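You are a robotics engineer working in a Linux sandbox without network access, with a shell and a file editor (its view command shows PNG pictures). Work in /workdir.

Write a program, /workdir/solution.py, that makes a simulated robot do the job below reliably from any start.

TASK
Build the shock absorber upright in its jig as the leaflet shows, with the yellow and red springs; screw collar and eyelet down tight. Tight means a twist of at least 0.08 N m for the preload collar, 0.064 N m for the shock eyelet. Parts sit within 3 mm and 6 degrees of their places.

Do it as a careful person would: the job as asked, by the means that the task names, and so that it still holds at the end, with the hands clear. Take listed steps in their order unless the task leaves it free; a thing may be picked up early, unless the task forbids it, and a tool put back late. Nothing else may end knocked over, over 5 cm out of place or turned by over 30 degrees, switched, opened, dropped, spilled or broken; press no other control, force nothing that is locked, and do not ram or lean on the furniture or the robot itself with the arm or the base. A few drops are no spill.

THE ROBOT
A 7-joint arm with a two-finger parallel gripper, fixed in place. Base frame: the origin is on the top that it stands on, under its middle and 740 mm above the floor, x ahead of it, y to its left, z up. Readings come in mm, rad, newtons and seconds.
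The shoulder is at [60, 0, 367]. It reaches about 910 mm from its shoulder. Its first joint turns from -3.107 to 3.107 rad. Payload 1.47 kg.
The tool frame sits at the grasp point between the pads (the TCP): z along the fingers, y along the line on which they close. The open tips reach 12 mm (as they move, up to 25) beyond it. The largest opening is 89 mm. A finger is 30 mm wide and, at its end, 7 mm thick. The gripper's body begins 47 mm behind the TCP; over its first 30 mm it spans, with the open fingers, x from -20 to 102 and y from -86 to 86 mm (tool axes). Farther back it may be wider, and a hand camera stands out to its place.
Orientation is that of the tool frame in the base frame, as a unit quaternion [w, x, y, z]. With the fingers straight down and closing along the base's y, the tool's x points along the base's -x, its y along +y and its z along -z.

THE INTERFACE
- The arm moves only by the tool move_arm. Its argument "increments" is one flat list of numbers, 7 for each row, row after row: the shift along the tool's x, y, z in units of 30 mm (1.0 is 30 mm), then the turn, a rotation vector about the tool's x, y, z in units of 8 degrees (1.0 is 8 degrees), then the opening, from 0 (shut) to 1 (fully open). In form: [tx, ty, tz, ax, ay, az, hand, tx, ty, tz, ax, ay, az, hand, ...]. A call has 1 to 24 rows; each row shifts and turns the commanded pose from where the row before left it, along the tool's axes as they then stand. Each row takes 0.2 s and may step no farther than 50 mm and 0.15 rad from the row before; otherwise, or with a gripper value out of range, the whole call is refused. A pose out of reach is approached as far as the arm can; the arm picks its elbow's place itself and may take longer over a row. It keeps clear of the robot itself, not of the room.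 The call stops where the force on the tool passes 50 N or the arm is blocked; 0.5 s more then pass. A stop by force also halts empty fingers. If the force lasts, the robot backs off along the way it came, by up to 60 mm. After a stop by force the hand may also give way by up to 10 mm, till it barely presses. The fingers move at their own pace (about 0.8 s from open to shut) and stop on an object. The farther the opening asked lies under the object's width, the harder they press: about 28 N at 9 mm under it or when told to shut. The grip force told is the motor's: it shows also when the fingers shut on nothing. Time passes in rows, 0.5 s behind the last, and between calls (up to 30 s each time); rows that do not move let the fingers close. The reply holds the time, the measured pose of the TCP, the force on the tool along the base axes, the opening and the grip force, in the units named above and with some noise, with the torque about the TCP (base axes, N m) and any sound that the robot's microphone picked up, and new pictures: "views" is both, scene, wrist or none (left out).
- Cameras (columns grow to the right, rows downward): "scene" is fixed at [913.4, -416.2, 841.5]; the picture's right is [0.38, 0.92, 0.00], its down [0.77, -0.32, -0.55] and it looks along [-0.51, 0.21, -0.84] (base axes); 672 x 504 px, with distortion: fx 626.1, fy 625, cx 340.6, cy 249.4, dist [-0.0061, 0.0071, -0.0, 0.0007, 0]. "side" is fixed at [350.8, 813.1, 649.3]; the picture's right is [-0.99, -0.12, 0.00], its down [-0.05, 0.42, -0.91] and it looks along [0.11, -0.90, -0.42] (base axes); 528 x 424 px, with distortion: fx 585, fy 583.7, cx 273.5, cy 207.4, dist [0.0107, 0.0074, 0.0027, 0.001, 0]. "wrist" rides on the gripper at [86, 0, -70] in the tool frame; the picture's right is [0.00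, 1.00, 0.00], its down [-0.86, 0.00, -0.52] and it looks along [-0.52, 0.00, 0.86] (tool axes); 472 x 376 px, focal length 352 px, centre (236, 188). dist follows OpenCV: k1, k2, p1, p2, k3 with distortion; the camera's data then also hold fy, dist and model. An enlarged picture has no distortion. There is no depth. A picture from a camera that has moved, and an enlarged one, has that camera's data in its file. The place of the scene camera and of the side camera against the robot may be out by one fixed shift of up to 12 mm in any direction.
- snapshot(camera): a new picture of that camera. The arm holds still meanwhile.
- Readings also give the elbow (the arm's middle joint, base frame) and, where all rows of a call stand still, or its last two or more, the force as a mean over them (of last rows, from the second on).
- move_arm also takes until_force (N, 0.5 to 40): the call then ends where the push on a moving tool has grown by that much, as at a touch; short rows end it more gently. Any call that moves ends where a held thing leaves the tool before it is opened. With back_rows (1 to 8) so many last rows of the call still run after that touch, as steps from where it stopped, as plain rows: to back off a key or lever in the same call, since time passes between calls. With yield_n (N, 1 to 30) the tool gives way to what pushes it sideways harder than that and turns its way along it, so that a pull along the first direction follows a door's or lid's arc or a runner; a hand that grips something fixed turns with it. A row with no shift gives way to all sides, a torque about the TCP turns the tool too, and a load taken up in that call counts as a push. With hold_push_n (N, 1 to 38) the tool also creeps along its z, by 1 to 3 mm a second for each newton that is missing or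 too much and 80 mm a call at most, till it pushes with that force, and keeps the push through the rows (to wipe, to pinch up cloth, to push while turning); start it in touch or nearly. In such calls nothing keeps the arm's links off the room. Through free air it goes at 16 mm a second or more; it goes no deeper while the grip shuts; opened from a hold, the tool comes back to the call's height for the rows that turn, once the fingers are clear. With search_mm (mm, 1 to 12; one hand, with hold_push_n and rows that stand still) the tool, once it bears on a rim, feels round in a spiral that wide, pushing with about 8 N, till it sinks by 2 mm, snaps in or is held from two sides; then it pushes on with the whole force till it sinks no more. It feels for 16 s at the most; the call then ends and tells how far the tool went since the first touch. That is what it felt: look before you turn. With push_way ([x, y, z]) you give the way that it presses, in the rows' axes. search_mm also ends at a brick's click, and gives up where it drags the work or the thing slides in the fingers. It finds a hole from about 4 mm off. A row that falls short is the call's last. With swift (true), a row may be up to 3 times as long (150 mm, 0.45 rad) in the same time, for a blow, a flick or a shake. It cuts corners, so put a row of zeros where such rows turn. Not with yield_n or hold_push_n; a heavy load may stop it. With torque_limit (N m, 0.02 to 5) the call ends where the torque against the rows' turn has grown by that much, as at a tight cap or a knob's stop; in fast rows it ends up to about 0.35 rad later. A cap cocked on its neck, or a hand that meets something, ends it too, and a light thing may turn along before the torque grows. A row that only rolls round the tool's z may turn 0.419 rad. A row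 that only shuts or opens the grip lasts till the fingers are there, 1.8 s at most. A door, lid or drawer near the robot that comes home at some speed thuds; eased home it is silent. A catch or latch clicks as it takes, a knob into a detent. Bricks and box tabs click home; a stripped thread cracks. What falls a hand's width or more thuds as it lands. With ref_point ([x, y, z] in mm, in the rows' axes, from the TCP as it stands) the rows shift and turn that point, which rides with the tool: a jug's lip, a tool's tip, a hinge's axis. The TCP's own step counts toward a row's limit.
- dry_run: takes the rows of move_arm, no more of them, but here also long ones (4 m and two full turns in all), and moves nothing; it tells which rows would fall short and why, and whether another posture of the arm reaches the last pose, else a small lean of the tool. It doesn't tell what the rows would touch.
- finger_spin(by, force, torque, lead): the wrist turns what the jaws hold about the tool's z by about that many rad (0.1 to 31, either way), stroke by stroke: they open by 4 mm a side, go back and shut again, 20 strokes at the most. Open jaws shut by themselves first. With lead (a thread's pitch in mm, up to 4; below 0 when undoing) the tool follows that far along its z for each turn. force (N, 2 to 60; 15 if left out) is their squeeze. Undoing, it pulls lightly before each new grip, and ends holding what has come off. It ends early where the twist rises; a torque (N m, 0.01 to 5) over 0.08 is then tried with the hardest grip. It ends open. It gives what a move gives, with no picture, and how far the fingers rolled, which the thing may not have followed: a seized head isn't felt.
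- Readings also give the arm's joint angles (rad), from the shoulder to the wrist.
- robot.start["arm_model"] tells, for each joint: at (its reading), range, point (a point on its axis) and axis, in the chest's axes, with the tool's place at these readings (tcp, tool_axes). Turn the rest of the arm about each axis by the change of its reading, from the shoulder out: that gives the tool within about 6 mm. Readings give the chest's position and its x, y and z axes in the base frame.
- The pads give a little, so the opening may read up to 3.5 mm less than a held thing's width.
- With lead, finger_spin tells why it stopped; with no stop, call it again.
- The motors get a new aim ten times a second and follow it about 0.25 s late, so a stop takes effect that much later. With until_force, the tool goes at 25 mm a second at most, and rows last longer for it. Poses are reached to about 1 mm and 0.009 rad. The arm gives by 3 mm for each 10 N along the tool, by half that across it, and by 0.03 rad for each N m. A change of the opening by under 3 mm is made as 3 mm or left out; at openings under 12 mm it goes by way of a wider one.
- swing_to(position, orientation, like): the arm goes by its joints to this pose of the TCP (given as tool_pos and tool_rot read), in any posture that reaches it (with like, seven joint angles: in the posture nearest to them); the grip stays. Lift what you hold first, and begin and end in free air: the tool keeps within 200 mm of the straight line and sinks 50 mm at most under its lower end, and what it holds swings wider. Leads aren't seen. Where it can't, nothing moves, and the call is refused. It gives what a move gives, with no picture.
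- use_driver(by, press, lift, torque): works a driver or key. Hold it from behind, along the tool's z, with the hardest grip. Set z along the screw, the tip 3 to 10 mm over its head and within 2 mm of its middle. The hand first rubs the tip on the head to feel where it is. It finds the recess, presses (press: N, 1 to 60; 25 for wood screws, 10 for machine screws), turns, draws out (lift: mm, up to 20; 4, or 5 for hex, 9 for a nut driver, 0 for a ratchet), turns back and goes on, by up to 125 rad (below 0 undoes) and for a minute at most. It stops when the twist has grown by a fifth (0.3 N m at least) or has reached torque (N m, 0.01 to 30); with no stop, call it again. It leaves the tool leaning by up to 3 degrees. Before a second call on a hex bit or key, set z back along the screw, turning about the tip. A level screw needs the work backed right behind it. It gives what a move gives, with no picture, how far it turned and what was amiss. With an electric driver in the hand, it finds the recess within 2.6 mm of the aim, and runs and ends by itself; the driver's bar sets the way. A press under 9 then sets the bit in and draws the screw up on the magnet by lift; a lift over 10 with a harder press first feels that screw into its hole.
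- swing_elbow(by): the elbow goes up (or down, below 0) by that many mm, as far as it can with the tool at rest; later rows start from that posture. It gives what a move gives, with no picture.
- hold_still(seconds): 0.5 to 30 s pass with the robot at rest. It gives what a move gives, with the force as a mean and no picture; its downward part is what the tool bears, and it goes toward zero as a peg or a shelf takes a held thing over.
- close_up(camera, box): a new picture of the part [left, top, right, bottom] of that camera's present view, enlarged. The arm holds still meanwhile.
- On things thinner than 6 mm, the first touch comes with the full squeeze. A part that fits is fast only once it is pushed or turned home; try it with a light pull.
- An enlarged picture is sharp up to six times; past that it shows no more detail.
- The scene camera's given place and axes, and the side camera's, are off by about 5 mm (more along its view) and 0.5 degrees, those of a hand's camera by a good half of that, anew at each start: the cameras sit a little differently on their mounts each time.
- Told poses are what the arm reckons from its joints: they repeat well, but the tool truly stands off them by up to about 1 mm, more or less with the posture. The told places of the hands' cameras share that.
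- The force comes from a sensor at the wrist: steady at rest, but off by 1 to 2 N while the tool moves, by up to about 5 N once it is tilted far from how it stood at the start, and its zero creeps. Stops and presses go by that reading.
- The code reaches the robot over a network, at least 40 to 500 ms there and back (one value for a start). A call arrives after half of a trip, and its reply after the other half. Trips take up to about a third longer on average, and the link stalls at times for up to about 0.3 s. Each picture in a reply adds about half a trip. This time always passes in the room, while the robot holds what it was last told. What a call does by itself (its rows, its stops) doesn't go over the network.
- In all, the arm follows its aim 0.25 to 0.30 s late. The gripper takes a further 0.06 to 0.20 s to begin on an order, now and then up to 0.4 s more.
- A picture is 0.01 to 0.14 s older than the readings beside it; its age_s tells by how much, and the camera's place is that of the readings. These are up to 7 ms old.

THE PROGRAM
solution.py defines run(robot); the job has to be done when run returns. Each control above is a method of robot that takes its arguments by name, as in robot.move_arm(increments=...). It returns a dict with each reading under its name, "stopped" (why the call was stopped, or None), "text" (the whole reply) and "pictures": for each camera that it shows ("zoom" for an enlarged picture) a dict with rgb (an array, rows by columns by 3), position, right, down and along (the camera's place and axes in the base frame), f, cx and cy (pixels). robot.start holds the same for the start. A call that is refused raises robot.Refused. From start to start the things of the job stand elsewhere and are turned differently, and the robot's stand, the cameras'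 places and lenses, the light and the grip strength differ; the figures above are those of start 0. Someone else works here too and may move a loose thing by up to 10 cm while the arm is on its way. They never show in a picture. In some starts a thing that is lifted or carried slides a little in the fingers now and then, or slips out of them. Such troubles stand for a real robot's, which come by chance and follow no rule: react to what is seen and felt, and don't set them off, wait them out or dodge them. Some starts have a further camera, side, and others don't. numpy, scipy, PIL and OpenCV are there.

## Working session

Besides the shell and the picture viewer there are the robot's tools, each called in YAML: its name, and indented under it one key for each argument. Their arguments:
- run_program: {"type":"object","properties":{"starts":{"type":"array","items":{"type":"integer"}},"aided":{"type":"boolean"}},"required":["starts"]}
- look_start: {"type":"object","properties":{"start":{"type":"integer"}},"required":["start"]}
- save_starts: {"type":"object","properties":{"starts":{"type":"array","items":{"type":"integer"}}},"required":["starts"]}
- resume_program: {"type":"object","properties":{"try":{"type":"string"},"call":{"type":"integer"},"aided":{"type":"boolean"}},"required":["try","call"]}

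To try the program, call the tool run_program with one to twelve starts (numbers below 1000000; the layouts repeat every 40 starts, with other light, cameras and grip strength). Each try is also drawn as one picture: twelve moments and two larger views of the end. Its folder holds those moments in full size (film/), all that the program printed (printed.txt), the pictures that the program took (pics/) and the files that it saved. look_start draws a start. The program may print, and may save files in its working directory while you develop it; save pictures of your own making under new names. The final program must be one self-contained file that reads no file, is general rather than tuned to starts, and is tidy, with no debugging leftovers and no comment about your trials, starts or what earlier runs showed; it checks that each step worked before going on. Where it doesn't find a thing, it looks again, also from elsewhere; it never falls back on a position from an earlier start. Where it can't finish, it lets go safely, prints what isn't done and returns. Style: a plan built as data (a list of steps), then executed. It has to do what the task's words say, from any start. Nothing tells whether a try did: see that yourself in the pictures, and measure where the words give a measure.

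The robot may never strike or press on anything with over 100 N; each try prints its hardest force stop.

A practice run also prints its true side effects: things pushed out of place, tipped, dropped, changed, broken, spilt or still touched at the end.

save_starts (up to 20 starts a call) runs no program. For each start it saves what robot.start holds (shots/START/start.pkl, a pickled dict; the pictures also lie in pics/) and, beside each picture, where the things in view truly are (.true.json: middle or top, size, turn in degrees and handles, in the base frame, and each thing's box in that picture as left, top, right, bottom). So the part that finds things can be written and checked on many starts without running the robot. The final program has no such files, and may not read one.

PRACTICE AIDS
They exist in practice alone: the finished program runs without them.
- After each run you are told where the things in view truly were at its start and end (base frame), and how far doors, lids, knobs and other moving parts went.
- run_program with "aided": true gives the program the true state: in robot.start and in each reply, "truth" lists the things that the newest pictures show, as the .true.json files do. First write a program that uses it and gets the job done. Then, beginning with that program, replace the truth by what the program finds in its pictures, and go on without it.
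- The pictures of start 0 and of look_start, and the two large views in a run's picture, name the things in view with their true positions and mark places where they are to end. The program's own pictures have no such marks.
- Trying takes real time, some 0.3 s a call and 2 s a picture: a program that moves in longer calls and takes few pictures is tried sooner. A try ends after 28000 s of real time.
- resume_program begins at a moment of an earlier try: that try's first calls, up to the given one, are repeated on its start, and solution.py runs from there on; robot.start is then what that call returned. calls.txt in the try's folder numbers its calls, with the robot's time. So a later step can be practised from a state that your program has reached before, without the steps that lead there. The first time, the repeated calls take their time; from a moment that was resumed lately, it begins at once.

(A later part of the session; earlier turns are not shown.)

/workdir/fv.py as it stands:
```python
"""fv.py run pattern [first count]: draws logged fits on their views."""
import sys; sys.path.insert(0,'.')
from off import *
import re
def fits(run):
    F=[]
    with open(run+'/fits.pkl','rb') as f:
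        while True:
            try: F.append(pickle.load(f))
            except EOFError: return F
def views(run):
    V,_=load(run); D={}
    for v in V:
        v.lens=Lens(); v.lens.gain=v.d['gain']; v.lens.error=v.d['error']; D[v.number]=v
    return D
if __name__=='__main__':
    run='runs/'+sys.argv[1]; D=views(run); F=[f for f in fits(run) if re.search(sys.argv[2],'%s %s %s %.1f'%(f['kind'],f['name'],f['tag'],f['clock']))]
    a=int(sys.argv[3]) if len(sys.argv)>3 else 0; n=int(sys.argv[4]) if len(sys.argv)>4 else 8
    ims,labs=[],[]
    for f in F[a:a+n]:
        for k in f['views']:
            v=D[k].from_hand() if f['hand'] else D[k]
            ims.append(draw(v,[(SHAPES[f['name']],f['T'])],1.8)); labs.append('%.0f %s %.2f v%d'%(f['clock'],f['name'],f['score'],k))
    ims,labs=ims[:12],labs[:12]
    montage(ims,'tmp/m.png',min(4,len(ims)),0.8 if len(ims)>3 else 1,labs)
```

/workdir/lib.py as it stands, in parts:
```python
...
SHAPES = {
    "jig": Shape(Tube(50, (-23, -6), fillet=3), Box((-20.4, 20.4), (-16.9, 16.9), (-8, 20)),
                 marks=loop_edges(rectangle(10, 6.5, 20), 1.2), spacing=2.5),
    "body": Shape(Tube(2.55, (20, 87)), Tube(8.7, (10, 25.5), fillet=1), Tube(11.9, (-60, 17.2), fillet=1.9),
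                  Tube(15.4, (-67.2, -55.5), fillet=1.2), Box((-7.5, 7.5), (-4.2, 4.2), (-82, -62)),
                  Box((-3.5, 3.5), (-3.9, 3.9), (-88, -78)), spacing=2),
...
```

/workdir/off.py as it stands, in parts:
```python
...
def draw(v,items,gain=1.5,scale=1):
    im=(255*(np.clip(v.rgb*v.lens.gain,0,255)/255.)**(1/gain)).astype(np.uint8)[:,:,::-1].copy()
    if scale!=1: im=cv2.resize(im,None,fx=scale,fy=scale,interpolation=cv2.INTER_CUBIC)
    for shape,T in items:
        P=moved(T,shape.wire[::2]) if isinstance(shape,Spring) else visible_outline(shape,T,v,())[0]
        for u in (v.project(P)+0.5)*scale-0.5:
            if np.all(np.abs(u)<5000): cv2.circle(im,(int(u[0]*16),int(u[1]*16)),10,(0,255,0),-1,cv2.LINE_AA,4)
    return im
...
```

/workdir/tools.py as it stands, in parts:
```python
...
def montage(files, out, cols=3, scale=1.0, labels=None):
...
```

run_program:
  starts: [1,37]
  aided: true

```text
start 1: the program ran to its end; ended at 1668 s after 1019 calls; force stops 0; side effects: none; picture: runs/038_start1/film.png
truly, at the start (base frame, mm): shock body middle [678.0, 186.0, 26.0], turned -90.0 degrees; short spring middle [415.0, 274.0, 22.0], turned -87.0 degrees; spring coupler middle [519.0, -21.0, 15.0], turned -38.0 degrees; long red spring middle [295.0, -12.0, 43.0], turned 62.0 degrees; spring cup middle [334.0, 251.0, 15.0], turned -134.0 degrees; preload collar middle [764.0, 254.0, 15.0], turned -180.0 degrees; shock eyelet middle [422.0, 15.0, 14.0], turned 43.0 degrees; long green spring middle [290.0, 50.0, 43.0], turned 180.0 degrees; shock kit board middle [500.0, 110.0, 12.0], turned 180.0 degrees
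truly, at the end (base frame, mm): shock body middle [499.0, 75.0, 115.0], turned -5.0 degrees; short spring middle [498.0, 75.0, 87.0], turned -123.0 degrees; spring coupler middle [499.0, 75.0, 107.0], turned 82.0 degrees; long red spring middle [499.0, 75.0, 145.0], turned -85.0 degrees; spring cup middle [499.0, 76.0, 182.0], turned -172.0 degrees; preload collar middle [499.0, 75.0, 67.0], turned -140.0 degrees; shock eyelet middle [499.0, 75.0, 207.0], turned -3.0 degrees; shock jig middle [499.0, 75.0, 28.0], turned 178.0 degrees; shock kit board middle [500.0, 110.0, 12.0], turned 180.0 degrees; long green spring middle [290.0, 50.0, 43.0], turned 180.0 degrees; shock leaflet middle [517.0, -211.0, 133.0], turned 176.0 degrees
{'body': 'swing', 'eyelet': 'swing', 'red spring': 'swing', 'coupler': 'swing'}
Trouble: the body slipped out of the fingers.
Trouble: the coupler slipped out of the fingers.
Trouble: the red spring slipped out of the fingers.
Trouble: the eyelet slipped out of the fingers.
The shock absorber is built.

start 37: the program ran to its end; ended at 3176 s after 1503 calls; force stops 0; side effects: none; picture: runs/038_start37/film.png
truly, at the start (base frame, mm): shock body middle [578.0, 186.0, 26.0], turned -90.0 degrees; short spring middle [598.0, -57.0, 22.0], turned -86.0 degrees; spring coupler middle [460.0, -16.0, 15.0], turned -62.0 degrees; long red spring middle [547.0, 34.0, 43.0], turned 41.0 degrees; spring cup middle [305.0, -32.0, 15.0], turned -103.0 degrees; preload collar middle [444.0, 242.0, 15.0], turned -74.0 degrees; shock eyelet middle [303.0, 285.0, 6.0], turned 28.0 degrees; shock kit board middle [400.0, 110.0, 12.0], turned 180.0 degrees; shock jig middle [400.0, 75.0, 28.0], turned 180.0 degrees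; long green spring middle [190.0, 50.0, 43.0], turned 180.0 degrees
truly, at the end (base frame, mm): shock body middle [398.0, 75.0, 115.0], turned 180.0 degrees; short spring middle [398.0, 75.0, 87.0], turned -52.0 degrees; spring coupler middle [943.0, 70.0, 19.0], turned 3.0 degrees; long red spring middle [547.0, 34.0, 43.0], turned 41.0 degrees; spring cup middle [305.0, -32.0, 15.0], turned -103.0 degrees; preload collar middle [398.0, 75.0, 67.0], turned 98.0 degrees; shock eyelet middle [303.0, 285.0, 6.0], turned 28.0 degrees; shock kit board middle [400.0, 110.0, 12.0], turned 180.0 degrees; shock jig middle [399.0, 75.0, 28.0], turned 180.0 degrees
{'collar': 'invert', 'coupler': 'swing', 'yellow spring': 'above', 'eyelet': 'above'}
Trouble: the collar slipped out of the fingers.
Trouble: the collar slipped out of the fingers.
Trouble: the collar slipped out of the fingers.
Trouble: the yellow spring slipped out of the fingers.
Trouble: the coupler slipped out of the fingers.
Trouble: the coupler is nowhere to be seen.
Trouble: the coupler is nowhere to be seen.
Trouble: the coupler is nowhere to be seen.
Trouble: the coupler is nowhere to be seen.
Trouble: the coupler is nowhere to be seen.
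Trouble: the coupler is nowhere to be seen.
Not done: put the spring coupler on; put the red spring on; put the spring cup on; see how the jig is turned; put the eyelet on; screw the eyelet down tight; take the hand away.
```

```bash
cd /workdir; tail -qn1 runs/038_*/log.txt runs/037_*/log.txt runs/034_start2[1-4]/log.txt; uptime; ps aux --sort=-%cpu | head -4 | cut -c1-150; grep -B3 -A2 "INJECTED drop coupler" runs/038_start37/log.txt | cut -c1-150
```

```text
1668.0 END real 1574 cpu 400
3175.3 END real 2448 cpu 812
2554.1 END real 3206 cpu 699
1973.2 END real 2469 cpu 447
1998.0 END real 2657 cpu 541
2261.6 END real 2585 cpu 452
2092.1 END real 2535 cpu 448
1574.3 END real 2151 cpu 419
1999.6 END real 2701 cpu 526
2036.2 END real 2493 cpu 432
1941.4 END real 2454 cpu 450
1127.5 END real 1421 cpu 115
1236.8 END real 1493 cpu 146
1034.8 END real 1370 cpu 105
1180.7 END real 1531 cpu 111
 08:45:47 up 16:22,  0 users,  load average: 0.14, 0.40, 0.61
USER       PID %CPU %MEM    VSZ   RSS TTY      STAT START   TIME COMMAND
root      5553  0.8  0.0      0     0 ?        I    04:01   2:23 [kdamond.0]
root         1  0.4  0.3  66236 14004 ?        S<Ll Dec25   4:09 /process_api --firecracker-init --addr 0.0.0.0:2024 --max-ws-buffer-size 32768 --bloc
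1284.7 >> put_on:coupler
1288.1    #639 swing 0  [460.7, -13.1, 250.0] F [0.8, 0.1, 0.3] T [0.01, 0.07, -0.04] w 38.0 q [0.36, 0.19, -0.14, 2.08, -0.44, 1.35, 2.55]   
1290.2    #640 move_ 5  [424.3, 48.9, 255.8] F [0.7, 0.6, 0.6] T [-0.02, 0.05, -0.03] w 46.8 q [0.45, 0.09, -0.05, 2.18, -0.45, 1.36, 2.57]   
1290.2 !! INJECTED drop coupler [424.3, 48.9, 255.8]
1291.8    #641 move_ 3  [424.7, 48.7, 255.9] F [0.64, 0.55, 0.56] T [-0.01, 0.06, -0.05] w 46.8 q [0.45, 0.09, -0.05, 2.18, -0.45, 1.36, 2.57]   
1293.9    #642 move_ 2  [424.7, 48.7, 255.9] F [0.64, 0.56, 0.54] T [-0.03, 0.05, -0.03] w 0.0 q [0.45, 0.09, -0.05, 2.18, -0.45, 1.36, 2.57]   
```

run_program:
  starts: [10,36,50,51,55,56,57,58,61,62,63,64]
  aided: true

```text
start 10: the program ran to its end; ended at 1848 s after 1029 calls; force stops 0; side effects: none; picture: runs/039_start10/film.png
truly, at the start (base frame, mm): shock body middle [678.0, 286.0, 26.0], turned -90.0 degrees; short spring middle [649.0, 48.0, 22.0], turned 29.0 degrees; spring coupler middle [507.0, 67.0, 15.0], turned 63.0 degrees; long red spring middle [535.0, 320.0, 43.0], turned -29.0 degrees; spring cup middle [240.0, 279.0, 15.0], turned 6.0 degrees; preload collar middle [689.0, 348.0, 15.0], turned 27.0 degrees; shock eyelet middle [481.0, 341.0, 14.0], turned 13.0 degrees; long green spring middle [290.0, 150.0, 43.0], turned 180.0 degrees; shock kit board middle [500.0, 210.0, 12.0], turned 180.0 degrees; shock jig middle [500.0, 175.0, 28.0], turned 180.0 degrees
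truly, at the end (base frame, mm): shock body middle [501.0, 176.0, 115.0], turned 174.0 degrees; short spring middle [500.0, 176.0, 87.0], turned 41.0 degrees; spring coupler middle [500.0, 176.0, 107.0], turned -160.0 degrees; long red spring middle [500.0, 177.0, 145.0], turned -8.0 degrees; spring cup middle [501.0, 176.0, 182.0], turned -103.0 degrees; preload collar middle [501.0, 176.0, 67.0], turned 51.0 degrees; shock eyelet middle [501.0, 176.0, 207.0], turned 176.0 degrees; shock jig middle [501.0, 176.0, 28.0], turned 177.0 degrees; shock kit board middle [500.0, 210.0, 12.0], turned 180.0 degrees; long green spring middle [290.0, 150.0, 43.0], turned 180.0 degrees; shock leaflet middle [565.0, -132.0, 133.0], turned -177.0 degrees
{'red spring': 'swing', 'body': 'swing', 'cup': 'invert', 'coupler': 'swing'}
Trouble: the body slipped out of the fingers.
Trouble: the collar slipped out of the fingers.
Trouble: the coupler slipped out of the fingers.
Trouble: the red spring slipped out of the fingers.
Trouble: the cup slipped out of the fingers.
The shock absorber is built.

start 36: the program ran to its end; ended at 2725 s after 1758 calls; force stops 0; side effects: none; picture: runs/039_start36/film.png
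truly, at the start (base frame, mm): shock body middle [628.0, 286.0, 26.0], turned -90.0 degrees; short spring middle [609.0, 47.0, 22.0], turned -17.0 degrees; spring coupler middle [659.0, 119.0, 15.0], turned -63.0 degrees; long red spring middle [133.0, 244.0, 18.0], turned 91.0 degrees; spring cup middle [500.0, 53.0, 12.0], turned -179.0 degrees; preload collar middle [655.0, 352.0, 15.0], turned 57.0 degrees; shock eyelet middle [432.0, 339.0, 14.0], turned -121.0 degrees; shock leaflet middle [484.0, -125.0, 133.0], turned -177.0 degrees
truly, at the end (base frame, mm): shock body middle [450.0, 175.0, 115.0], turned 177.0 degrees; short spring middle [450.0, 175.0, 87.0], turned 129.0 degrees; spring coupler middle [450.0, 176.0, 107.0], turned -25.0 degrees; long red spring middle [450.0, 177.0, 145.0], turned -9.0 degrees; spring cup middle [450.0, 175.0, 182.0], turned -133.0 degrees; preload collar middle [450.0, 175.0, 67.0], turned -115.0 degrees; shock eyelet middle [422.0, 270.0, 27.0], turned -145.0 degrees; shock jig middle [450.0, 176.0, 28.0], turned 179.0 degrees; shock kit board middle [450.0, 210.0, 12.0], turned 180.0 degrees
{'eyelet': 'swing', 'body': 'swing', 'coupler': 'above', 'collar': 'invert'}
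Trouble: the body slipped out of the fingers.
Trouble: the body does not go down on to its seat.
Trouble: the collar slipped out of the fingers.
Trouble: the collar slipped out of the fingers.
Trouble: the collar slipped out of the fingers.
Trouble: the yellow spring slipped out of the fingers.
Trouble: the coupler slipped out of the fingers.
Trouble: the red spring slipped out of the fingers.
Trouble: the eyelet slipped out of the fingers.
Trouble: the eyelet is nowhere to be seen.
Trouble: the eyelet is nowhere to be seen.
Trouble: the eyelet is nowhere to be seen.
Trouble: the eyelet is nowhere to be seen.
Trouble: the eyelet is nowhere to be seen.
Trouble: the eyelet is nowhere to be seen.
Not done: put the eyelet on; screw the eyelet down tight; take the hand away.

start 50: the program ran to its end; ended at 2059 s after 1059 calls; force stops 0; side effects: none; picture: runs/039_start50/film.png
truly, at the start (base frame, mm): shock body middle [678.0, 286.0, 26.0], turned -90.0 degrees; short spring middle [649.0, 48.0, 22.0], turned 29.0 degrees; spring coupler middle [507.0, 67.0, 15.0], turned 63.0 degrees; long red spring middle [535.0, 320.0, 43.0], turned -29.0 degrees; spring cup middle [240.0, 279.0, 15.0], turned 6.0 degrees; preload collar middle [689.0, 348.0, 15.0], turned 27.0 degrees; shock eyelet middle [481.0, 341.0, 14.0], turned 13.0 degrees; long green spring middle [290.0, 150.0, 43.0], turned 180.0 degrees; shock kit board middle [500.0, 210.0, 12.0], turned 180.0 degrees; shock jig middle [500.0, 175.0, 28.0], turned 180.0 degrees
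truly, at the end (base frame, mm): shock body middle [499.0, 176.0, 115.0], turned 177.0 degrees; short spring middle [498.0, 176.0, 87.0], turned 33.0 degrees; spring coupler middle [498.0, 176.0, 107.0], turned 66.0 degrees; long red spring middle [497.0, 177.0, 145.0], turned -67.0 degrees; spring cup middle [498.0, 176.0, 182.0], turned -6.0 degrees; preload collar middle [499.0, 176.0, 67.0], turned 53.0 degrees; shock eyelet middle [499.0, 176.0, 207.0], turned 179.0 degrees; shock jig middle [499.0, 176.0, 28.0], turned 180.0 degrees; shock kit board middle [500.0, 210.0, 12.0], turned 180.0 degrees; long green spring middle [290.0, 150.0, 43.0], turned 180.0 degrees; shock leaflet middle [565.0, -132.0, 133.0], turned -177.0 degrees
{'red spring': 'swing', 'coupler': 'swing', 'body': 'swing', 'cup': 'above'}
Trouble: the body slipped out of the fingers.
Trouble: the coupler slipped out of the fingers.
Trouble: the red spring slipped out of the fingers.
Trouble: the fingers did not close on the cup as they should.
Trouble: the cup slipped out of the fingers.
Trouble: the cup slipped out of the fingers.
The shock absorber is built.

start 51: the program ran to its end; ended at 1532 s after 1004 calls; force stops 0; side effects: none; picture: runs/039_start51/film.png
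truly, at the start (base frame, mm): shock body middle [678.0, 86.0, 26.0], turned -90.0 degrees; short spring middle [395.0, -131.0, 26.0], turned 151.0 degrees; spring coupler middle [689.0, -100.0, 15.0], turned 127.0 degrees; long red spring middle [264.0, 81.0, 43.0], turned -129.0 degrees; spring cup middle [305.0, -125.0, 15.0], turned 56.0 degrees; preload collar middle [500.0, 132.0, 15.0], turned -127.0 degrees; shock eyelet middle [433.0, 174.0, 6.0], turned -79.0 degrees; shock jig middle [500.0, -25.0, 28.0], turned 180.0 degrees; shock kit board middle [500.0, 10.0, 12.0], turned 180.0 degrees; long green spring middle [290.0, -50.0, 43.0], turned 180.0 degrees
truly, at the end (base frame, mm): shock body middle [500.0, -24.0, 115.0], turned 176.0 degrees; short spring middle [500.0, -24.0, 87.0], turned 168.0 degrees; spring coupler middle [499.0, -23.0, 107.0], turned 102.0 degrees; long red spring middle [499.0, -24.0, 145.0], turned -134.0 degrees; spring cup middle [500.0, -23.0, 182.0], turned 51.0 degrees; preload collar middle [500.0, -24.0, 67.0], turned -161.0 degrees; shock eyelet middle [500.0, -24.0, 207.0], turned 179.0 degrees; shock jig middle [500.0, -24.0, 28.0], turned 179.0 degrees; shock kit board middle [500.0, 10.0, 12.0], turned 180.0 degrees; shock leaflet middle [391.0, -308.0, 133.0], turned 176.0 degrees; long green spring middle [290.0, -50.0, 43.0], turned 180.0 degrees
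{'coupler': 'swing', 'yellow spring': 'above', 'body': 'swing', 'red spring': 'above'}
Trouble: the body slipped out of the fingers.
Trouble: the body does not go down on to its seat.
Trouble: the yellow spring slipped out of the fingers.
Trouble: the coupler slipped out of the fingers.
Trouble: the red spring slipped out of the fingers.
The shock absorber is built.

start 55: the program ran to its end; ended at 1836 s after 1130 calls; force stops 0; side effects: none; picture: runs/039_start55/film.png
truly, at the start (base frame, mm): shock body middle [628.0, 86.0, 26.0], turned -90.0 degrees; short spring middle [397.0, -149.0, 23.0], turned -82.0 degrees; spring coupler middle [570.0, -31.0, 15.0], turned 44.0 degrees; long red spring middle [537.0, 151.0, 43.0], turned 115.0 degrees; spring cup middle [406.0, 127.0, 15.0], turned -129.0 degrees; preload collar middle [510.0, -126.0, 15.0], turned 56.0 degrees; shock eyelet middle [317.0, 159.0, 14.0], turned -78.0 degrees; shock leaflet middle [361.0, -326.0, 133.0], turned 173.0 degrees; shock jig middle [450.0, -25.0, 28.0], turned 180.0 degrees; shock kit board middle [450.0, 10.0, 12.0], turned 180.0 degrees; long green spring middle [240.0, -50.0, 43.0], turned 180.0 degrees
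truly, at the end (base frame, mm): shock body middle [450.0, -25.0, 115.0], turned 177.0 degrees; short spring middle [451.0, -25.0, 87.0], turned -30.0 degrees; spring coupler middle [450.0, -24.0, 107.0], turned 41.0 degrees; long red spring middle [451.0, -24.0, 145.0], turned 132.0 degrees; spring cup middle [451.0, -25.0, 182.0], turned 36.0 degrees; preload collar middle [450.0, -25.0, 67.0], turned -33.0 degrees; shock eyelet middle [450.0, -25.0, 207.0], turned -1.0 degrees; shock jig middle [450.0, -25.0, 28.0], turned 179.0 degrees; shock kit board middle [450.0, 10.0, 12.0], turned 180.0 degrees; shock leaflet middle [361.0, -326.0, 133.0], turned 173.0 degrees; long green spring middle [240.0, -50.0, 43.0], turned 180.0 degrees
{'collar': 'swing', 'yellow spring': 'swing', 'cup': 'swing', 'red spring': 'swing'}
Trouble: the collar slipped out of the fingers.
Trouble: the fingers did not close on the yellow spring as they should.
Trouble: the yellow spring slipped out of the fingers.
Trouble: the red spring slipped out of the fingers.
Trouble: the red spring slipped out of the fingers.
Trouble: the cup slipped out of the fingers.
The shock absorber is built.

start 56: the program ran to its end; ended at 2523 s after 1354 calls; force stops 0; side effects: none; picture: runs/039_start56/film.png
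truly, at the start (base frame, mm): shock body middle [678.0, 236.0, 26.0], turned -90.0 degrees; short spring middle [581.0, 23.0, 26.0], turned 91.0 degrees; spring coupler middle [756.0, 317.0, 12.0], turned 147.0 degrees; long red spring middle [396.0, 63.0, 43.0], turned -163.0 degrees; spring cup middle [343.0, 185.0, 15.0], turned -54.0 degrees; preload collar middle [670.0, 308.0, 15.0], turned 19.0 degrees; shock eyelet middle [269.0, 189.0, 14.0], turned -116.0 degrees; long green spring middle [290.0, 100.0, 43.0], turned 180.0 degrees; shock kit board middle [500.0, 160.0, 12.0], turned 180.0 degrees; shock jig middle [500.0, 125.0, 28.0], turned 180.0 degrees
truly, at the end (base frame, mm): shock body middle [499.0, 125.0, 115.0], turned 176.0 degrees; short spring middle [499.0, 126.0, 87.0], turned 105.0 degrees; spring coupler middle [499.0, 126.0, 107.0], turned 13.0 degrees; long red spring middle [499.0, 127.0, 145.0], turned -142.0 degrees; spring cup middle [499.0, 126.0, 182.0], turned -43.0 degrees; preload collar middle [499.0, 125.0, 67.0], turned -120.0 degrees; shock eyelet middle [499.0, 125.0, 207.0], turned -2.0 degrees; shock jig middle [499.0, 125.0, 28.0], turned 179.0 degrees; shock kit board middle [500.0, 160.0, 12.0], turned 180.0 degrees; long green spring middle [289.0, 100.0, 43.0], turned -180.0 degrees; shock leaflet middle [390.0, -144.0, 133.0], turned 179.0 degrees
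{'collar': 'invert', 'eyelet': 'swing', 'coupler': 'swing', 'red spring': 'swing'}
Trouble: the collar slipped out of the fingers.
Trouble: the collar slipped out of the fingers.
Trouble: the collar slipped out of the fingers.
Trouble: the collar slipped out of the fingers.
Trouble: the coupler slipped out of the fingers.
Trouble: the red spring slipped out of the fingers.
Trouble: the fingers did not close on the eyelet as they should.
Trouble: the eyelet slipped out of the fingers.
Trouble: there is no room to grip the eyelet.
Trouble: there is no room to grip the eyelet.
Trouble: there is no room to grip the eyelet.
The shock absorber is built.

start 57: the program ran to its end; ended at 1840 s after 1094 calls; force stops 0; side effects: none; picture: runs/039_start57/film.png
truly, at the start (base frame, mm): shock body middle [611.0, -348.0, 26.0], turned -135.0 degrees; short spring middle [614.0, -269.0, 26.0], turned -141.0 degrees; spring coupler middle [272.0, -218.0, 15.0], turned -134.0 degrees; long red spring middle [323.0, -351.0, 43.0], turned -86.0 degrees; spring cup middle [384.0, -457.0, 11.0], turned 110.0 degrees; preload collar middle [441.0, -419.0, 15.0], turned 139.0 degrees; shock eyelet middle [392.0, -37.0, 14.0], turned -38.0 degrees; long green spring middle [240.0, -170.0, 43.0], turned 135.0 degrees
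truly, at the end (base frame, mm): shock body middle [407.0, -301.0, 115.0], turned 131.0 degrees; short spring middle [406.0, -301.0, 87.0], turned 71.0 degrees; spring coupler middle [407.0, -301.0, 107.0], turned 174.0 degrees; long red spring middle [407.0, -301.0, 145.0], turned -90.0 degrees; spring cup middle [407.0, -301.0, 182.0], turned 9.0 degrees; preload collar middle [407.0, -301.0, 67.0], turned -49.0 degrees; shock eyelet middle [407.0, -301.0, 207.0], turned 133.0 degrees; shock jig middle [407.0, -301.0, 28.0], turned 134.0 degrees; shock kit board middle [432.0, -275.0, 12.0], turned 135.0 degrees; long green spring middle [241.0, -169.0, 43.0], turned 135.0 degrees; shock leaflet middle [160.0, -482.0, 133.0], turned 146.0 degrees
{'eyelet': 'swing', 'collar': 'invert', 'yellow spring': 'swing', 'cup': 'invert'}
Trouble: the collar slipped out of the fingers.
Trouble: the yellow spring slipped out of the fingers.
Trouble: the cup slipped out of the fingers.
Trouble: the eyelet slipped out of the fingers.
The shock absorber is built.

start 58: the program ran to its end; ended at 1766 s after 995 calls; force stops 0; side effects: none; picture: runs/039_start58/film.png
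truly, at the start (base frame, mm): shock body middle [628.0, 136.0, 26.0], turned -90.0 degrees; short spring middle [387.0, 173.0, 26.0], turned 105.0 degrees; spring coupler middle [564.0, 5.0, 15.0], turned 37.0 degrees; long red spring middle [301.0, -41.0, 43.0], turned 62.0 degrees; spring cup middle [304.0, 79.0, 15.0], turned 21.0 degrees; preload collar middle [488.0, -93.0, 14.0], turned -15.0 degrees; shock eyelet middle [354.0, 20.0, 14.0], turned -152.0 degrees; shock kit board middle [450.0, 60.0, 12.0], turned 180.0 degrees; shock jig middle [450.0, 25.0, 28.0], turned 180.0 degrees; long green spring middle [240.0, 0.0, 43.0], turned 180.0 degrees
truly, at the end (base frame, mm): shock body middle [450.0, 26.0, 115.0], turned -6.0 degrees; short spring middle [450.0, 27.0, 87.0], turned 79.0 degrees; spring coupler middle [450.0, 27.0, 107.0], turned 53.0 degrees; long red spring middle [450.0, 26.0, 145.0], turned 93.0 degrees; spring cup middle [450.0, 26.0, 182.0], turned 30.0 degrees; preload collar middle [450.0, 26.0, 67.0], turned -17.0 degrees; shock eyelet middle [450.0, 26.0, 207.0], turned 176.0 degrees; shock jig middle [450.0, 26.0, 28.0], turned 177.0 degrees; shock kit board middle [450.0, 60.0, 12.0], turned 180.0 degrees; long green spring middle [240.0, 0.0, 43.0], turned 180.0 degrees; shock leaflet middle [384.0, -254.0, 133.0], turned -178.0 degrees
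{'body': 'swing', 'eyelet': 'swing', 'red spring': 'above', 'collar': 'swing'}
Trouble: the body slipped out of the fingers.
Trouble: the collar slipped out of the fingers.
Trouble: the red spring slipped out of the fingers.
Trouble: the red spring slipped out of the fingers.
Trouble: the eyelet slipped out of the fingers.
The shock absorber is built.

start 61: the program ran to its end; ended at 1752 s after 1139 calls; force stops 0; side effects: none; picture: runs/039_start61/film.png
truly, at the start (base frame, mm): shock body middle [628.0, 186.0, 26.0], turned -90.0 degrees; short spring middle [624.0, 40.0, 26.0], turned -119.0 degrees; spring coupler middle [579.0, -26.0, 15.0], turned 18.0 degrees; long red spring middle [251.0, -15.0, 43.0], turned -82.0 degrees; spring cup middle [304.0, 140.0, 15.0], turned -133.0 degrees; preload collar middle [601.0, 270.0, 12.0], turned 4.0 degrees; shock eyelet middle [295.0, 74.0, 14.0], turned -44.0 degrees; long green spring middle [240.0, 50.0, 43.0], turned 180.0 degrees; shock kit board middle [450.0, 110.0, 12.0], turned 180.0 degrees; shock jig middle [450.0, 75.0, 28.0], turned 180.0 degrees
truly, at the end (base frame, mm): shock body middle [450.0, 75.0, 115.0], turned 174.0 degrees; short spring middle [450.0, 75.0, 87.0], turned -128.0 degrees; spring coupler middle [449.0, 74.0, 107.0], turned 29.0 degrees; long red spring middle [449.0, 74.0, 145.0], turned 69.0 degrees; spring cup middle [450.0, 74.0, 182.0], turned 152.0 degrees; preload collar middle [450.0, 75.0, 67.0], turned -7.0 degrees; shock eyelet middle [450.0, 75.0, 207.0], turned -3.0 degrees; shock jig middle [450.0, 75.0, 28.0], turned 177.0 degrees; shock kit board middle [450.0, 110.0, 12.0], turned 180.0 degrees; long green spring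 middle [240.0, 50.0, 43.0], turned 180.0 degrees; shock leaflet middle [360.0, -197.0, 133.0], turned -170.0 degrees
{'red spring': 'swing', 'collar': 'invert', 'yellow spring': 'swing', 'cup': 'invert'}
Trouble: the collar slipped out of the fingers.
Trouble: the yellow spring slipped out of the fingers.
Trouble: the fingers did not close on the red spring as they should.
Trouble: the red spring slipped out of the fingers.
Trouble: the arm was stopped: stopped in row 15: the arm was blocked (forearm on something outside); the commanded pose is now the measured one.
Trouble: the cup slipped out of the fingers.
The shock absorber is built.

start 62: the program ran to its end; ended at 1608 s after 952 calls; force stops 0; side effects: none; picture: runs/039_start62/film.png
truly, at the start (base frame, mm): shock body middle [628.0, 286.0, 26.0], turned -90.0 degrees; short spring middle [641.0, 44.0, 22.0], turned -99.0 degrees; spring coupler middle [681.0, 116.0, 15.0], turned -65.0 degrees; long red spring middle [305.0, 267.0, 43.0], turned 87.0 degrees; spring cup middle [480.0, 325.0, 15.0], turned 35.0 degrees; preload collar middle [403.0, 342.0, 15.0], turned 161.0 degrees; shock eyelet middle [311.0, 220.0, 14.0], turned 109.0 degrees; long green spring middle [240.0, 150.0, 43.0], turned 180.0 degrees
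truly, at the end (base frame, mm): shock body middle [450.0, 176.0, 115.0], turned -4.0 degrees; short spring middle [450.0, 176.0, 87.0], turned 94.0 degrees; spring coupler middle [450.0, 176.0, 107.0], turned -98.0 degrees; long red spring middle [450.0, 176.0, 145.0], turned 87.0 degrees; spring cup middle [450.0, 176.0, 182.0], turned -2.0 degrees; preload collar middle [450.0, 176.0, 67.0], turned 128.0 degrees; shock eyelet middle [450.0, 176.0, 207.0], turned 178.0 degrees; shock jig middle [450.0, 176.0, 28.0], turned 179.0 degrees; shock kit board middle [450.0, 210.0, 12.0], turned 180.0 degrees; long green spring middle [240.0, 150.0, 43.0], turned 180.0 degrees; shock leaflet middle [374.0, -112.0, 133.0], turned 179.0 degrees
{'red spring': 'swing', 'body': 'swing', 'yellow spring': 'swing', 'eyelet': 'above'}
Trouble: the body slipped out of the fingers.
Trouble: the yellow spring slipped out of the fingers.
Trouble: the red spring slipped out of the fingers.
Trouble: the eyelet slipped out of the fingers.
The shock absorber is built.

start 63: the program ran to its end; ended at 1555 s after 977 calls; force stops 0; side effects: none; picture: runs/039_start63/film.png
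truly, at the start (base frame, mm): shock body middle [678.0, 186.0, 26.0], turned -90.0 degrees; short spring middle [696.0, 47.0, 26.0], turned 100.0 degrees; spring coupler middle [405.0, 35.0, 15.0], turned -15.0 degrees; long red spring middle [351.0, 96.0, 43.0], turned -166.0 degrees; spring cup middle [213.0, 211.0, 12.0], turned -49.0 degrees; preload collar middle [276.0, 141.0, 15.0], turned 20.0 degrees; shock eyelet middle [429.0, 239.0, 14.0], turned 171.0 degrees; long green spring middle [290.0, 50.0, 43.0], turned 180.0 degrees; shock kit board middle [500.0, 110.0, 12.0], turned 180.0 degrees; shock jig middle [500.0, 75.0, 28.0], turned 180.0 degrees
truly, at the end (base frame, mm): shock body middle [500.0, 76.0, 115.0], turned -4.0 degrees; short spring middle [499.0, 77.0, 87.0], turned 89.0 degrees; spring coupler middle [499.0, 77.0, 107.0], turned 39.0 degrees; long red spring middle [499.0, 78.0, 145.0], turned 171.0 degrees; spring cup middle [500.0, 77.0, 182.0], turned 26.0 degrees; preload collar middle [500.0, 76.0, 67.0], turned 30.0 degrees; shock eyelet middle [500.0, 76.0, 207.0], turned 178.0 degrees; shock jig middle [500.0, 76.0, 28.0], turned 179.0 degrees; shock kit board middle [500.0, 110.0, 12.0], turned 180.0 degrees; long green spring middle [290.0, 50.0, 43.0], turned 180.0 degrees; shock leaflet middle [364.0, -169.0, 133.0], turned 176.0 degrees
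{'yellow spring': 'above', 'coupler': 'swing', 'body': 'above', 'cup': 'swing'}
Trouble: the body does not sit in the fingers as it should.
Trouble: the yellow spring slipped out of the fingers.
Trouble: the coupler slipped out of the fingers.
Trouble: the cup slipped out of the fingers.
The shock absorber is built.

start 64: the program ran to its end; ended at 1505 s after 1029 calls; force stops 0; side effects: none; picture: runs/039_start64/film.png
truly, at the start (base frame, mm): shock body middle [578.0, 236.0, 26.0], turned -90.0 degrees; short spring middle [524.0, -4.0, 22.0], turned 156.0 degrees; spring coupler middle [440.0, 322.0, 11.0], turned 9.0 degrees; long red spring middle [178.0, 169.0, 43.0], turned -166.0 degrees; spring cup middle [273.0, 48.0, 15.0], turned 164.0 degrees; preload collar middle [254.0, 156.0, 15.0], turned -13.0 degrees; shock eyelet middle [300.0, 107.0, 14.0], turned 152.0 degrees; shock jig middle [400.0, 125.0, 28.0], turned 180.0 degrees; shock kit board middle [400.0, 160.0, 12.0], turned 180.0 degrees; long green spring middle [190.0, 100.0, 43.0], turned 180.0 degrees; shock leaflet middle [374.0, -176.0, 133.0], turned 171.0 degrees
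truly, at the end (base frame, mm): shock body middle [400.0, 126.0, 115.0], turned 177.0 degrees; short spring middle [400.0, 125.0, 87.0], turned -166.0 degrees; spring coupler middle [400.0, 125.0, 107.0], turned -4.0 degrees; long red spring middle [400.0, 125.0, 145.0], turned 103.0 degrees; spring cup middle [400.0, 126.0, 182.0], turned 125.0 degrees; preload collar middle [400.0, 126.0, 67.0], turned 26.0 degrees; shock eyelet middle [466.0, -9.0, 9.0], turned 117.0 degrees; shock jig middle [400.0, 126.0, 28.0], turned 180.0 degrees; shock kit board middle [400.0, 160.0, 12.0], turned 180.0 degrees; long green spring middle [190.0, 100.0, 43.0], turned 180.0 degrees; shock leaflet middle [374.0, -176.0, 133.0], turned 171.0 degrees
{'eyelet': 'swing', 'red spring': 'above', 'collar': 'above', 'cup': 'invert'}
Trouble: the collar slipped out of the fingers.
Trouble: the fingers did not close on the red spring as they should.
Trouble: the red spring slipped out of the fingers.
Trouble: the cup slipped out of the fingers.
Trouble: the eyelet slipped out of the fingers.
Trouble: there is no room to grip the eyelet.
Trouble: there is no room to grip the eyelet.
Trouble: there is no room to grip the eyelet.
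Trouble: there is no room to grip the eyelet.
Trouble: there is no room to grip the eyelet.
Trouble: there is no room to grip the eyelet.
Not done: put the eyelet on; screw the eyelet down tight; take the hand away.
```

```bash
cd /workdir; grep -B14 -m1 "forearm on" runs/039_start61/log.txt | grep -E "#|entered|>>|MISS|REFUS" | sed -e 's/, /,/g; s/  */ /g; s/T \[[^]]*\]//' | cut -c1-200; for s in 64 56; do echo == $s; grep -B8 -m1 "no room to grip" runs/039_start$s/log.txt | grep -E "rec eye" | cut -c1-170; done; grep -A3000 "INJECTED drop eyelet" runs/039_start36/log.txt | grep "rec eyelet" | head -8 | cut -c1-170; sed -n '/^def oddness/,$p' src/35_search.py; grep -n "def attitudes" -A28 src/35_search.py
```

```text
1118.7 #723 move_ 5 [310.7,-72.1,108.7] F [0.0,0.4,-1.6]  w 34.8 q [-0.88,0.57,0.69,2.25,2.73,-0.75,0.62] 
1118.7 >> measure_in_hand:
1118.7 >> put_on:red spring
1124.2 #725 swing 0 [296.7,-116.9,382.3] F [0.2,0.1,-1.1]  w 34.8 q [-1.37,-0.0,1.04,1.97,3.01,-1.44,0.15] 
1124.2 REFUSED swing_to it found no way there; nothing moved [-0.81,-0.5,0.36,2.52,0.89,0.73,1.96]
1129.3 #727 move_ 21 [479.8,-124.2,379.3] F [0.0,0.4,-0.7]  w 34.8 q [1.14,-0.6,-1.2,2.03,2.65,-0.74,-0.07] 
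1130.4 #728 swing 0 [480.2,-123.8,459.9] F [0.4,0.3,-0.3]  w 34.8 q [1.2,-0.59,-1.13,1.81,2.68,-0.96,-0.06] 
1131.9 #729 swing 0 [531.8,-182.3,439.5] F [0.2,0.7,0.7]  w 34.8 q [0.72,-0.47,-0.84,2.2,2.2,-0.3,0.16] 
1131.9 REFUSED swing_to it found no way there; nothing moved [0.11,-0.37,-0.37,2.4,1.58,0.51,0.68]
1133.8 #731 move_ 6 [569.0,-75.7,460.2] F [0.2,0.9,-0.1]  w 34.8 q [1.34,-1.11,-1.03,2.21,1.82,-0.49,-0.06] 
1133.8 REFUSED swing_to it found no way there; nothing moved [1.03,-1.0,-1.29,2.55,0.87,0.41,-0.91]
1138.3 #733 move_ 17 [563.9,-58.0,438.5] F [0.2,0.3,-0.1]  w 34.8 q [1.5,-1.65,-1.04,2.19,1.86,-0.6,-1.76] stopped in row 15: the arm was blocked (forearm on something outside); the commanded pose is 
== 64
== 56
1841.2  rec eyelet 0.38 [426.3, 274.0, 18.4] ax[-0.93, -0.341, 0.139] yaw-58.4 1.6s  TRUE [422.0, 270.0, 27.0] tilt0 yaw-145.0
1841.2  rec eyelet 0.00 [120.3, 12.1, 2.3] ax[0.465, 0.804, 0.372] yaw132.7 0.7s  TRUE [422.0, 270.0, 27.0] tilt0 yaw-145.0
1841.2  rec eyelet 0.38 [426.3, 274.0, 18.4] ax[-0.93, -0.341, 0.139] yaw-58.4 2.1s  TRUE [422.0, 270.0, 27.0] tilt0 yaw-145.0
1862.0  rec eyelet 0.39 [423.4, 271.1, 14.0] ax[-0.874, 0.469, 0.127] yaw-115.4 1.5s  TRUE [422.0, 270.0, 27.0] tilt0 yaw-145.0
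1862.0  rec eyelet 0.00 [120.3, 12.1, 2.3] ax[0.465, 0.804, 0.372] yaw132.7 0.7s  TRUE [422.0, 270.0, 27.0] tilt0 yaw-145.0
1869.8  rec eyelet 0.00 [120.2, 7.5, 6.6] ax[0.238, 0.894, 0.379] yaw147.1 0.5s  TRUE [422.0, 270.0, 27.0] tilt0 yaw-145.0
1869.8  rec eyelet 0.00 [700.6, 348.7, 9.1] ax[-0.425, 0.445, -0.788] yaw148.6 1.2s  TRUE [422.0, 270.0, 27.0] tilt0 yaw-145.0
1885.8  rec eyelet 0.00 [703.8, 348.2, 13.0] ax[-0.899, 0.319, -0.299] yaw-106.7 1.1s  TRUE [422.0, 270.0, 27.0] tilt0 yaw-145.0
def oddness(name, T):
    """A little against a ring's pose that is upside down, or rests neither on the board nor on the table."""
    if name not in RINGS:
        return 0.0
    lowest = lowest_point(name, T)
    return 0.04 * (T[2, 2] < -0.5) + 0.02 * min(abs(lowest), abs(lowest - BOARD_TOP), 5)


def has_its_colour(name, T, views, screens):
    if name in ("jig", "body") or name in SPRINGS:
        return True
    points = moved(T, 0.85 * SHAPES[name].surface(4))

    def share(colour):
        values = [sample(view.mask(colour), view.project(points[seen])) for view in views
                  for seen in [view.sees(points, screens)] if seen.any()]
        return np.concatenate(values).mean() if values else 0.0

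    if COLOURS[name]:
        return share(COLOURS[name]) > (0.7 if name == "cup" else 0.45)
    return share("dark") < 0.7 and all(share(colour) < 0.3 for colour in ("blue", "yellow", "red", "green"))


def recognise(name, point, views, screens=(), expected=None, may_have_fallen=False):
    """The best (agreement, pose) for a part near a point; the agreement is nought for the wrong colour."""
    shape = SHAPES[name]
    views = sorted((view for view in views if view.sees(point + [30 * unit(view.eye - point)], screens)[0]),
                   key=lambda view: norm(view.project(point) - view.centre))[:3]
    if not views:
        return 0.0, pose(point)
    options = dict(screens=screens, freedom=ON_BOARD if name == "jig" else FREE if len(views) > 1 else (30, 30, 1.5, 1, 1, 1))
    if name == "collar" or name in SPRINGS:
        point = middle_of_colour(COLOURS[name], point, norm(shape.high) + 5, views)
    fits = [] if expected is None else [fit(shape, expected, views, **options)]
    if not fits or name not in ("jig", "body") or fits[0][0] < SURE:
        fits.append(best_fit(shape, guesses_at(name, point), views, **options))
    if name in RINGS and may_have_fallen and point[2] < 60:
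        for axes in ([-Z, *leaning(155, 6)], leaning(90, 12) + leaning(55, 8)):
            fits.append(best_fit(shape, [frame(point, axis) for axis in axes], views, **options))
    score, T = max(fits, key=lambda found: found[0] - oddness(name, found[1]))
    if name in ("jig", "eyelet") or name in SPRINGS or (name == "body" and T[2, 2] < 0.7):
        phases = [T @ turn(phase * Z) for phase in np.arange(6) * np.pi / (3 if name in SPRINGS else 6)]
        score, T = max((score, T), best_fit(shape, phases, views, **options), key=lambda found: found[0])
    return score * (has_its_colour(name, T, views, screens) and lowest_point(name, T) > -8), T
```

```bash
cd /workdir; python3 - <<'E'
import sys; sys.path.insert(0,'.')
from fv import *
ims,labs=[],[]
for run,k in (('039_start64',-1),('039_start56',3),('039_start36',1)):
    D=views('runs/'+run); F=[f for f in fits('runs/'+run) if f['kind']=='rec' and f['name']=='eyelet' and f['tag'].startswith('confirm')]
    print(run,[(round(f['clock']),round(f['score'],2)) for f in F][:12])
    f=F[k]
    for n in f['views']: ims.append(draw(D[n],[(SHAPES['eyelet'],f['T'])],1.8)); labs.append('%s %.2f'%(run,f['score']))
montage(ims,'tmp/m.png',4,0.8,labs)
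E
```

```text
039_start64 [(1044, np.float64(0.82)), (1163, np.float64(0.84)), (1225, np.float64(0.9)), (1274, np.float64(0.64)), (1300, np.float64(0.84)), (1360, np.float64(0.87)), (1406, np.float64(0.61)), (1433, np.float64(0.83)), (1496, np.float64(0.9))]
039_start56 [(1702, np.float64(0.9)), (1807, np.float64(0.9)), (1925, np.float64(0.89)), (2012, np.float64(0.9)), (2095, np.float64(0.89)), (2182, np.float64(0.91)), (2276, np.float64(0.88)), (2520, np.float64(0.88))]
039_start36 [(1786, np.float64(0.9)), (1862, np.float64(0.39)), (1870, np.float64(0.0)), (1886, np.float64(0.0)), (1897, np.float64(0.36)), (1904, np.float64(0.0)), (1949, np.float64(0.44)), (1961, np.float64(0.0)), (2008, np.float64(0.42)), (2020, np.float64(0.39)), (2034, np.float64(0.0)), (2050, np.float64(0.0))]
```

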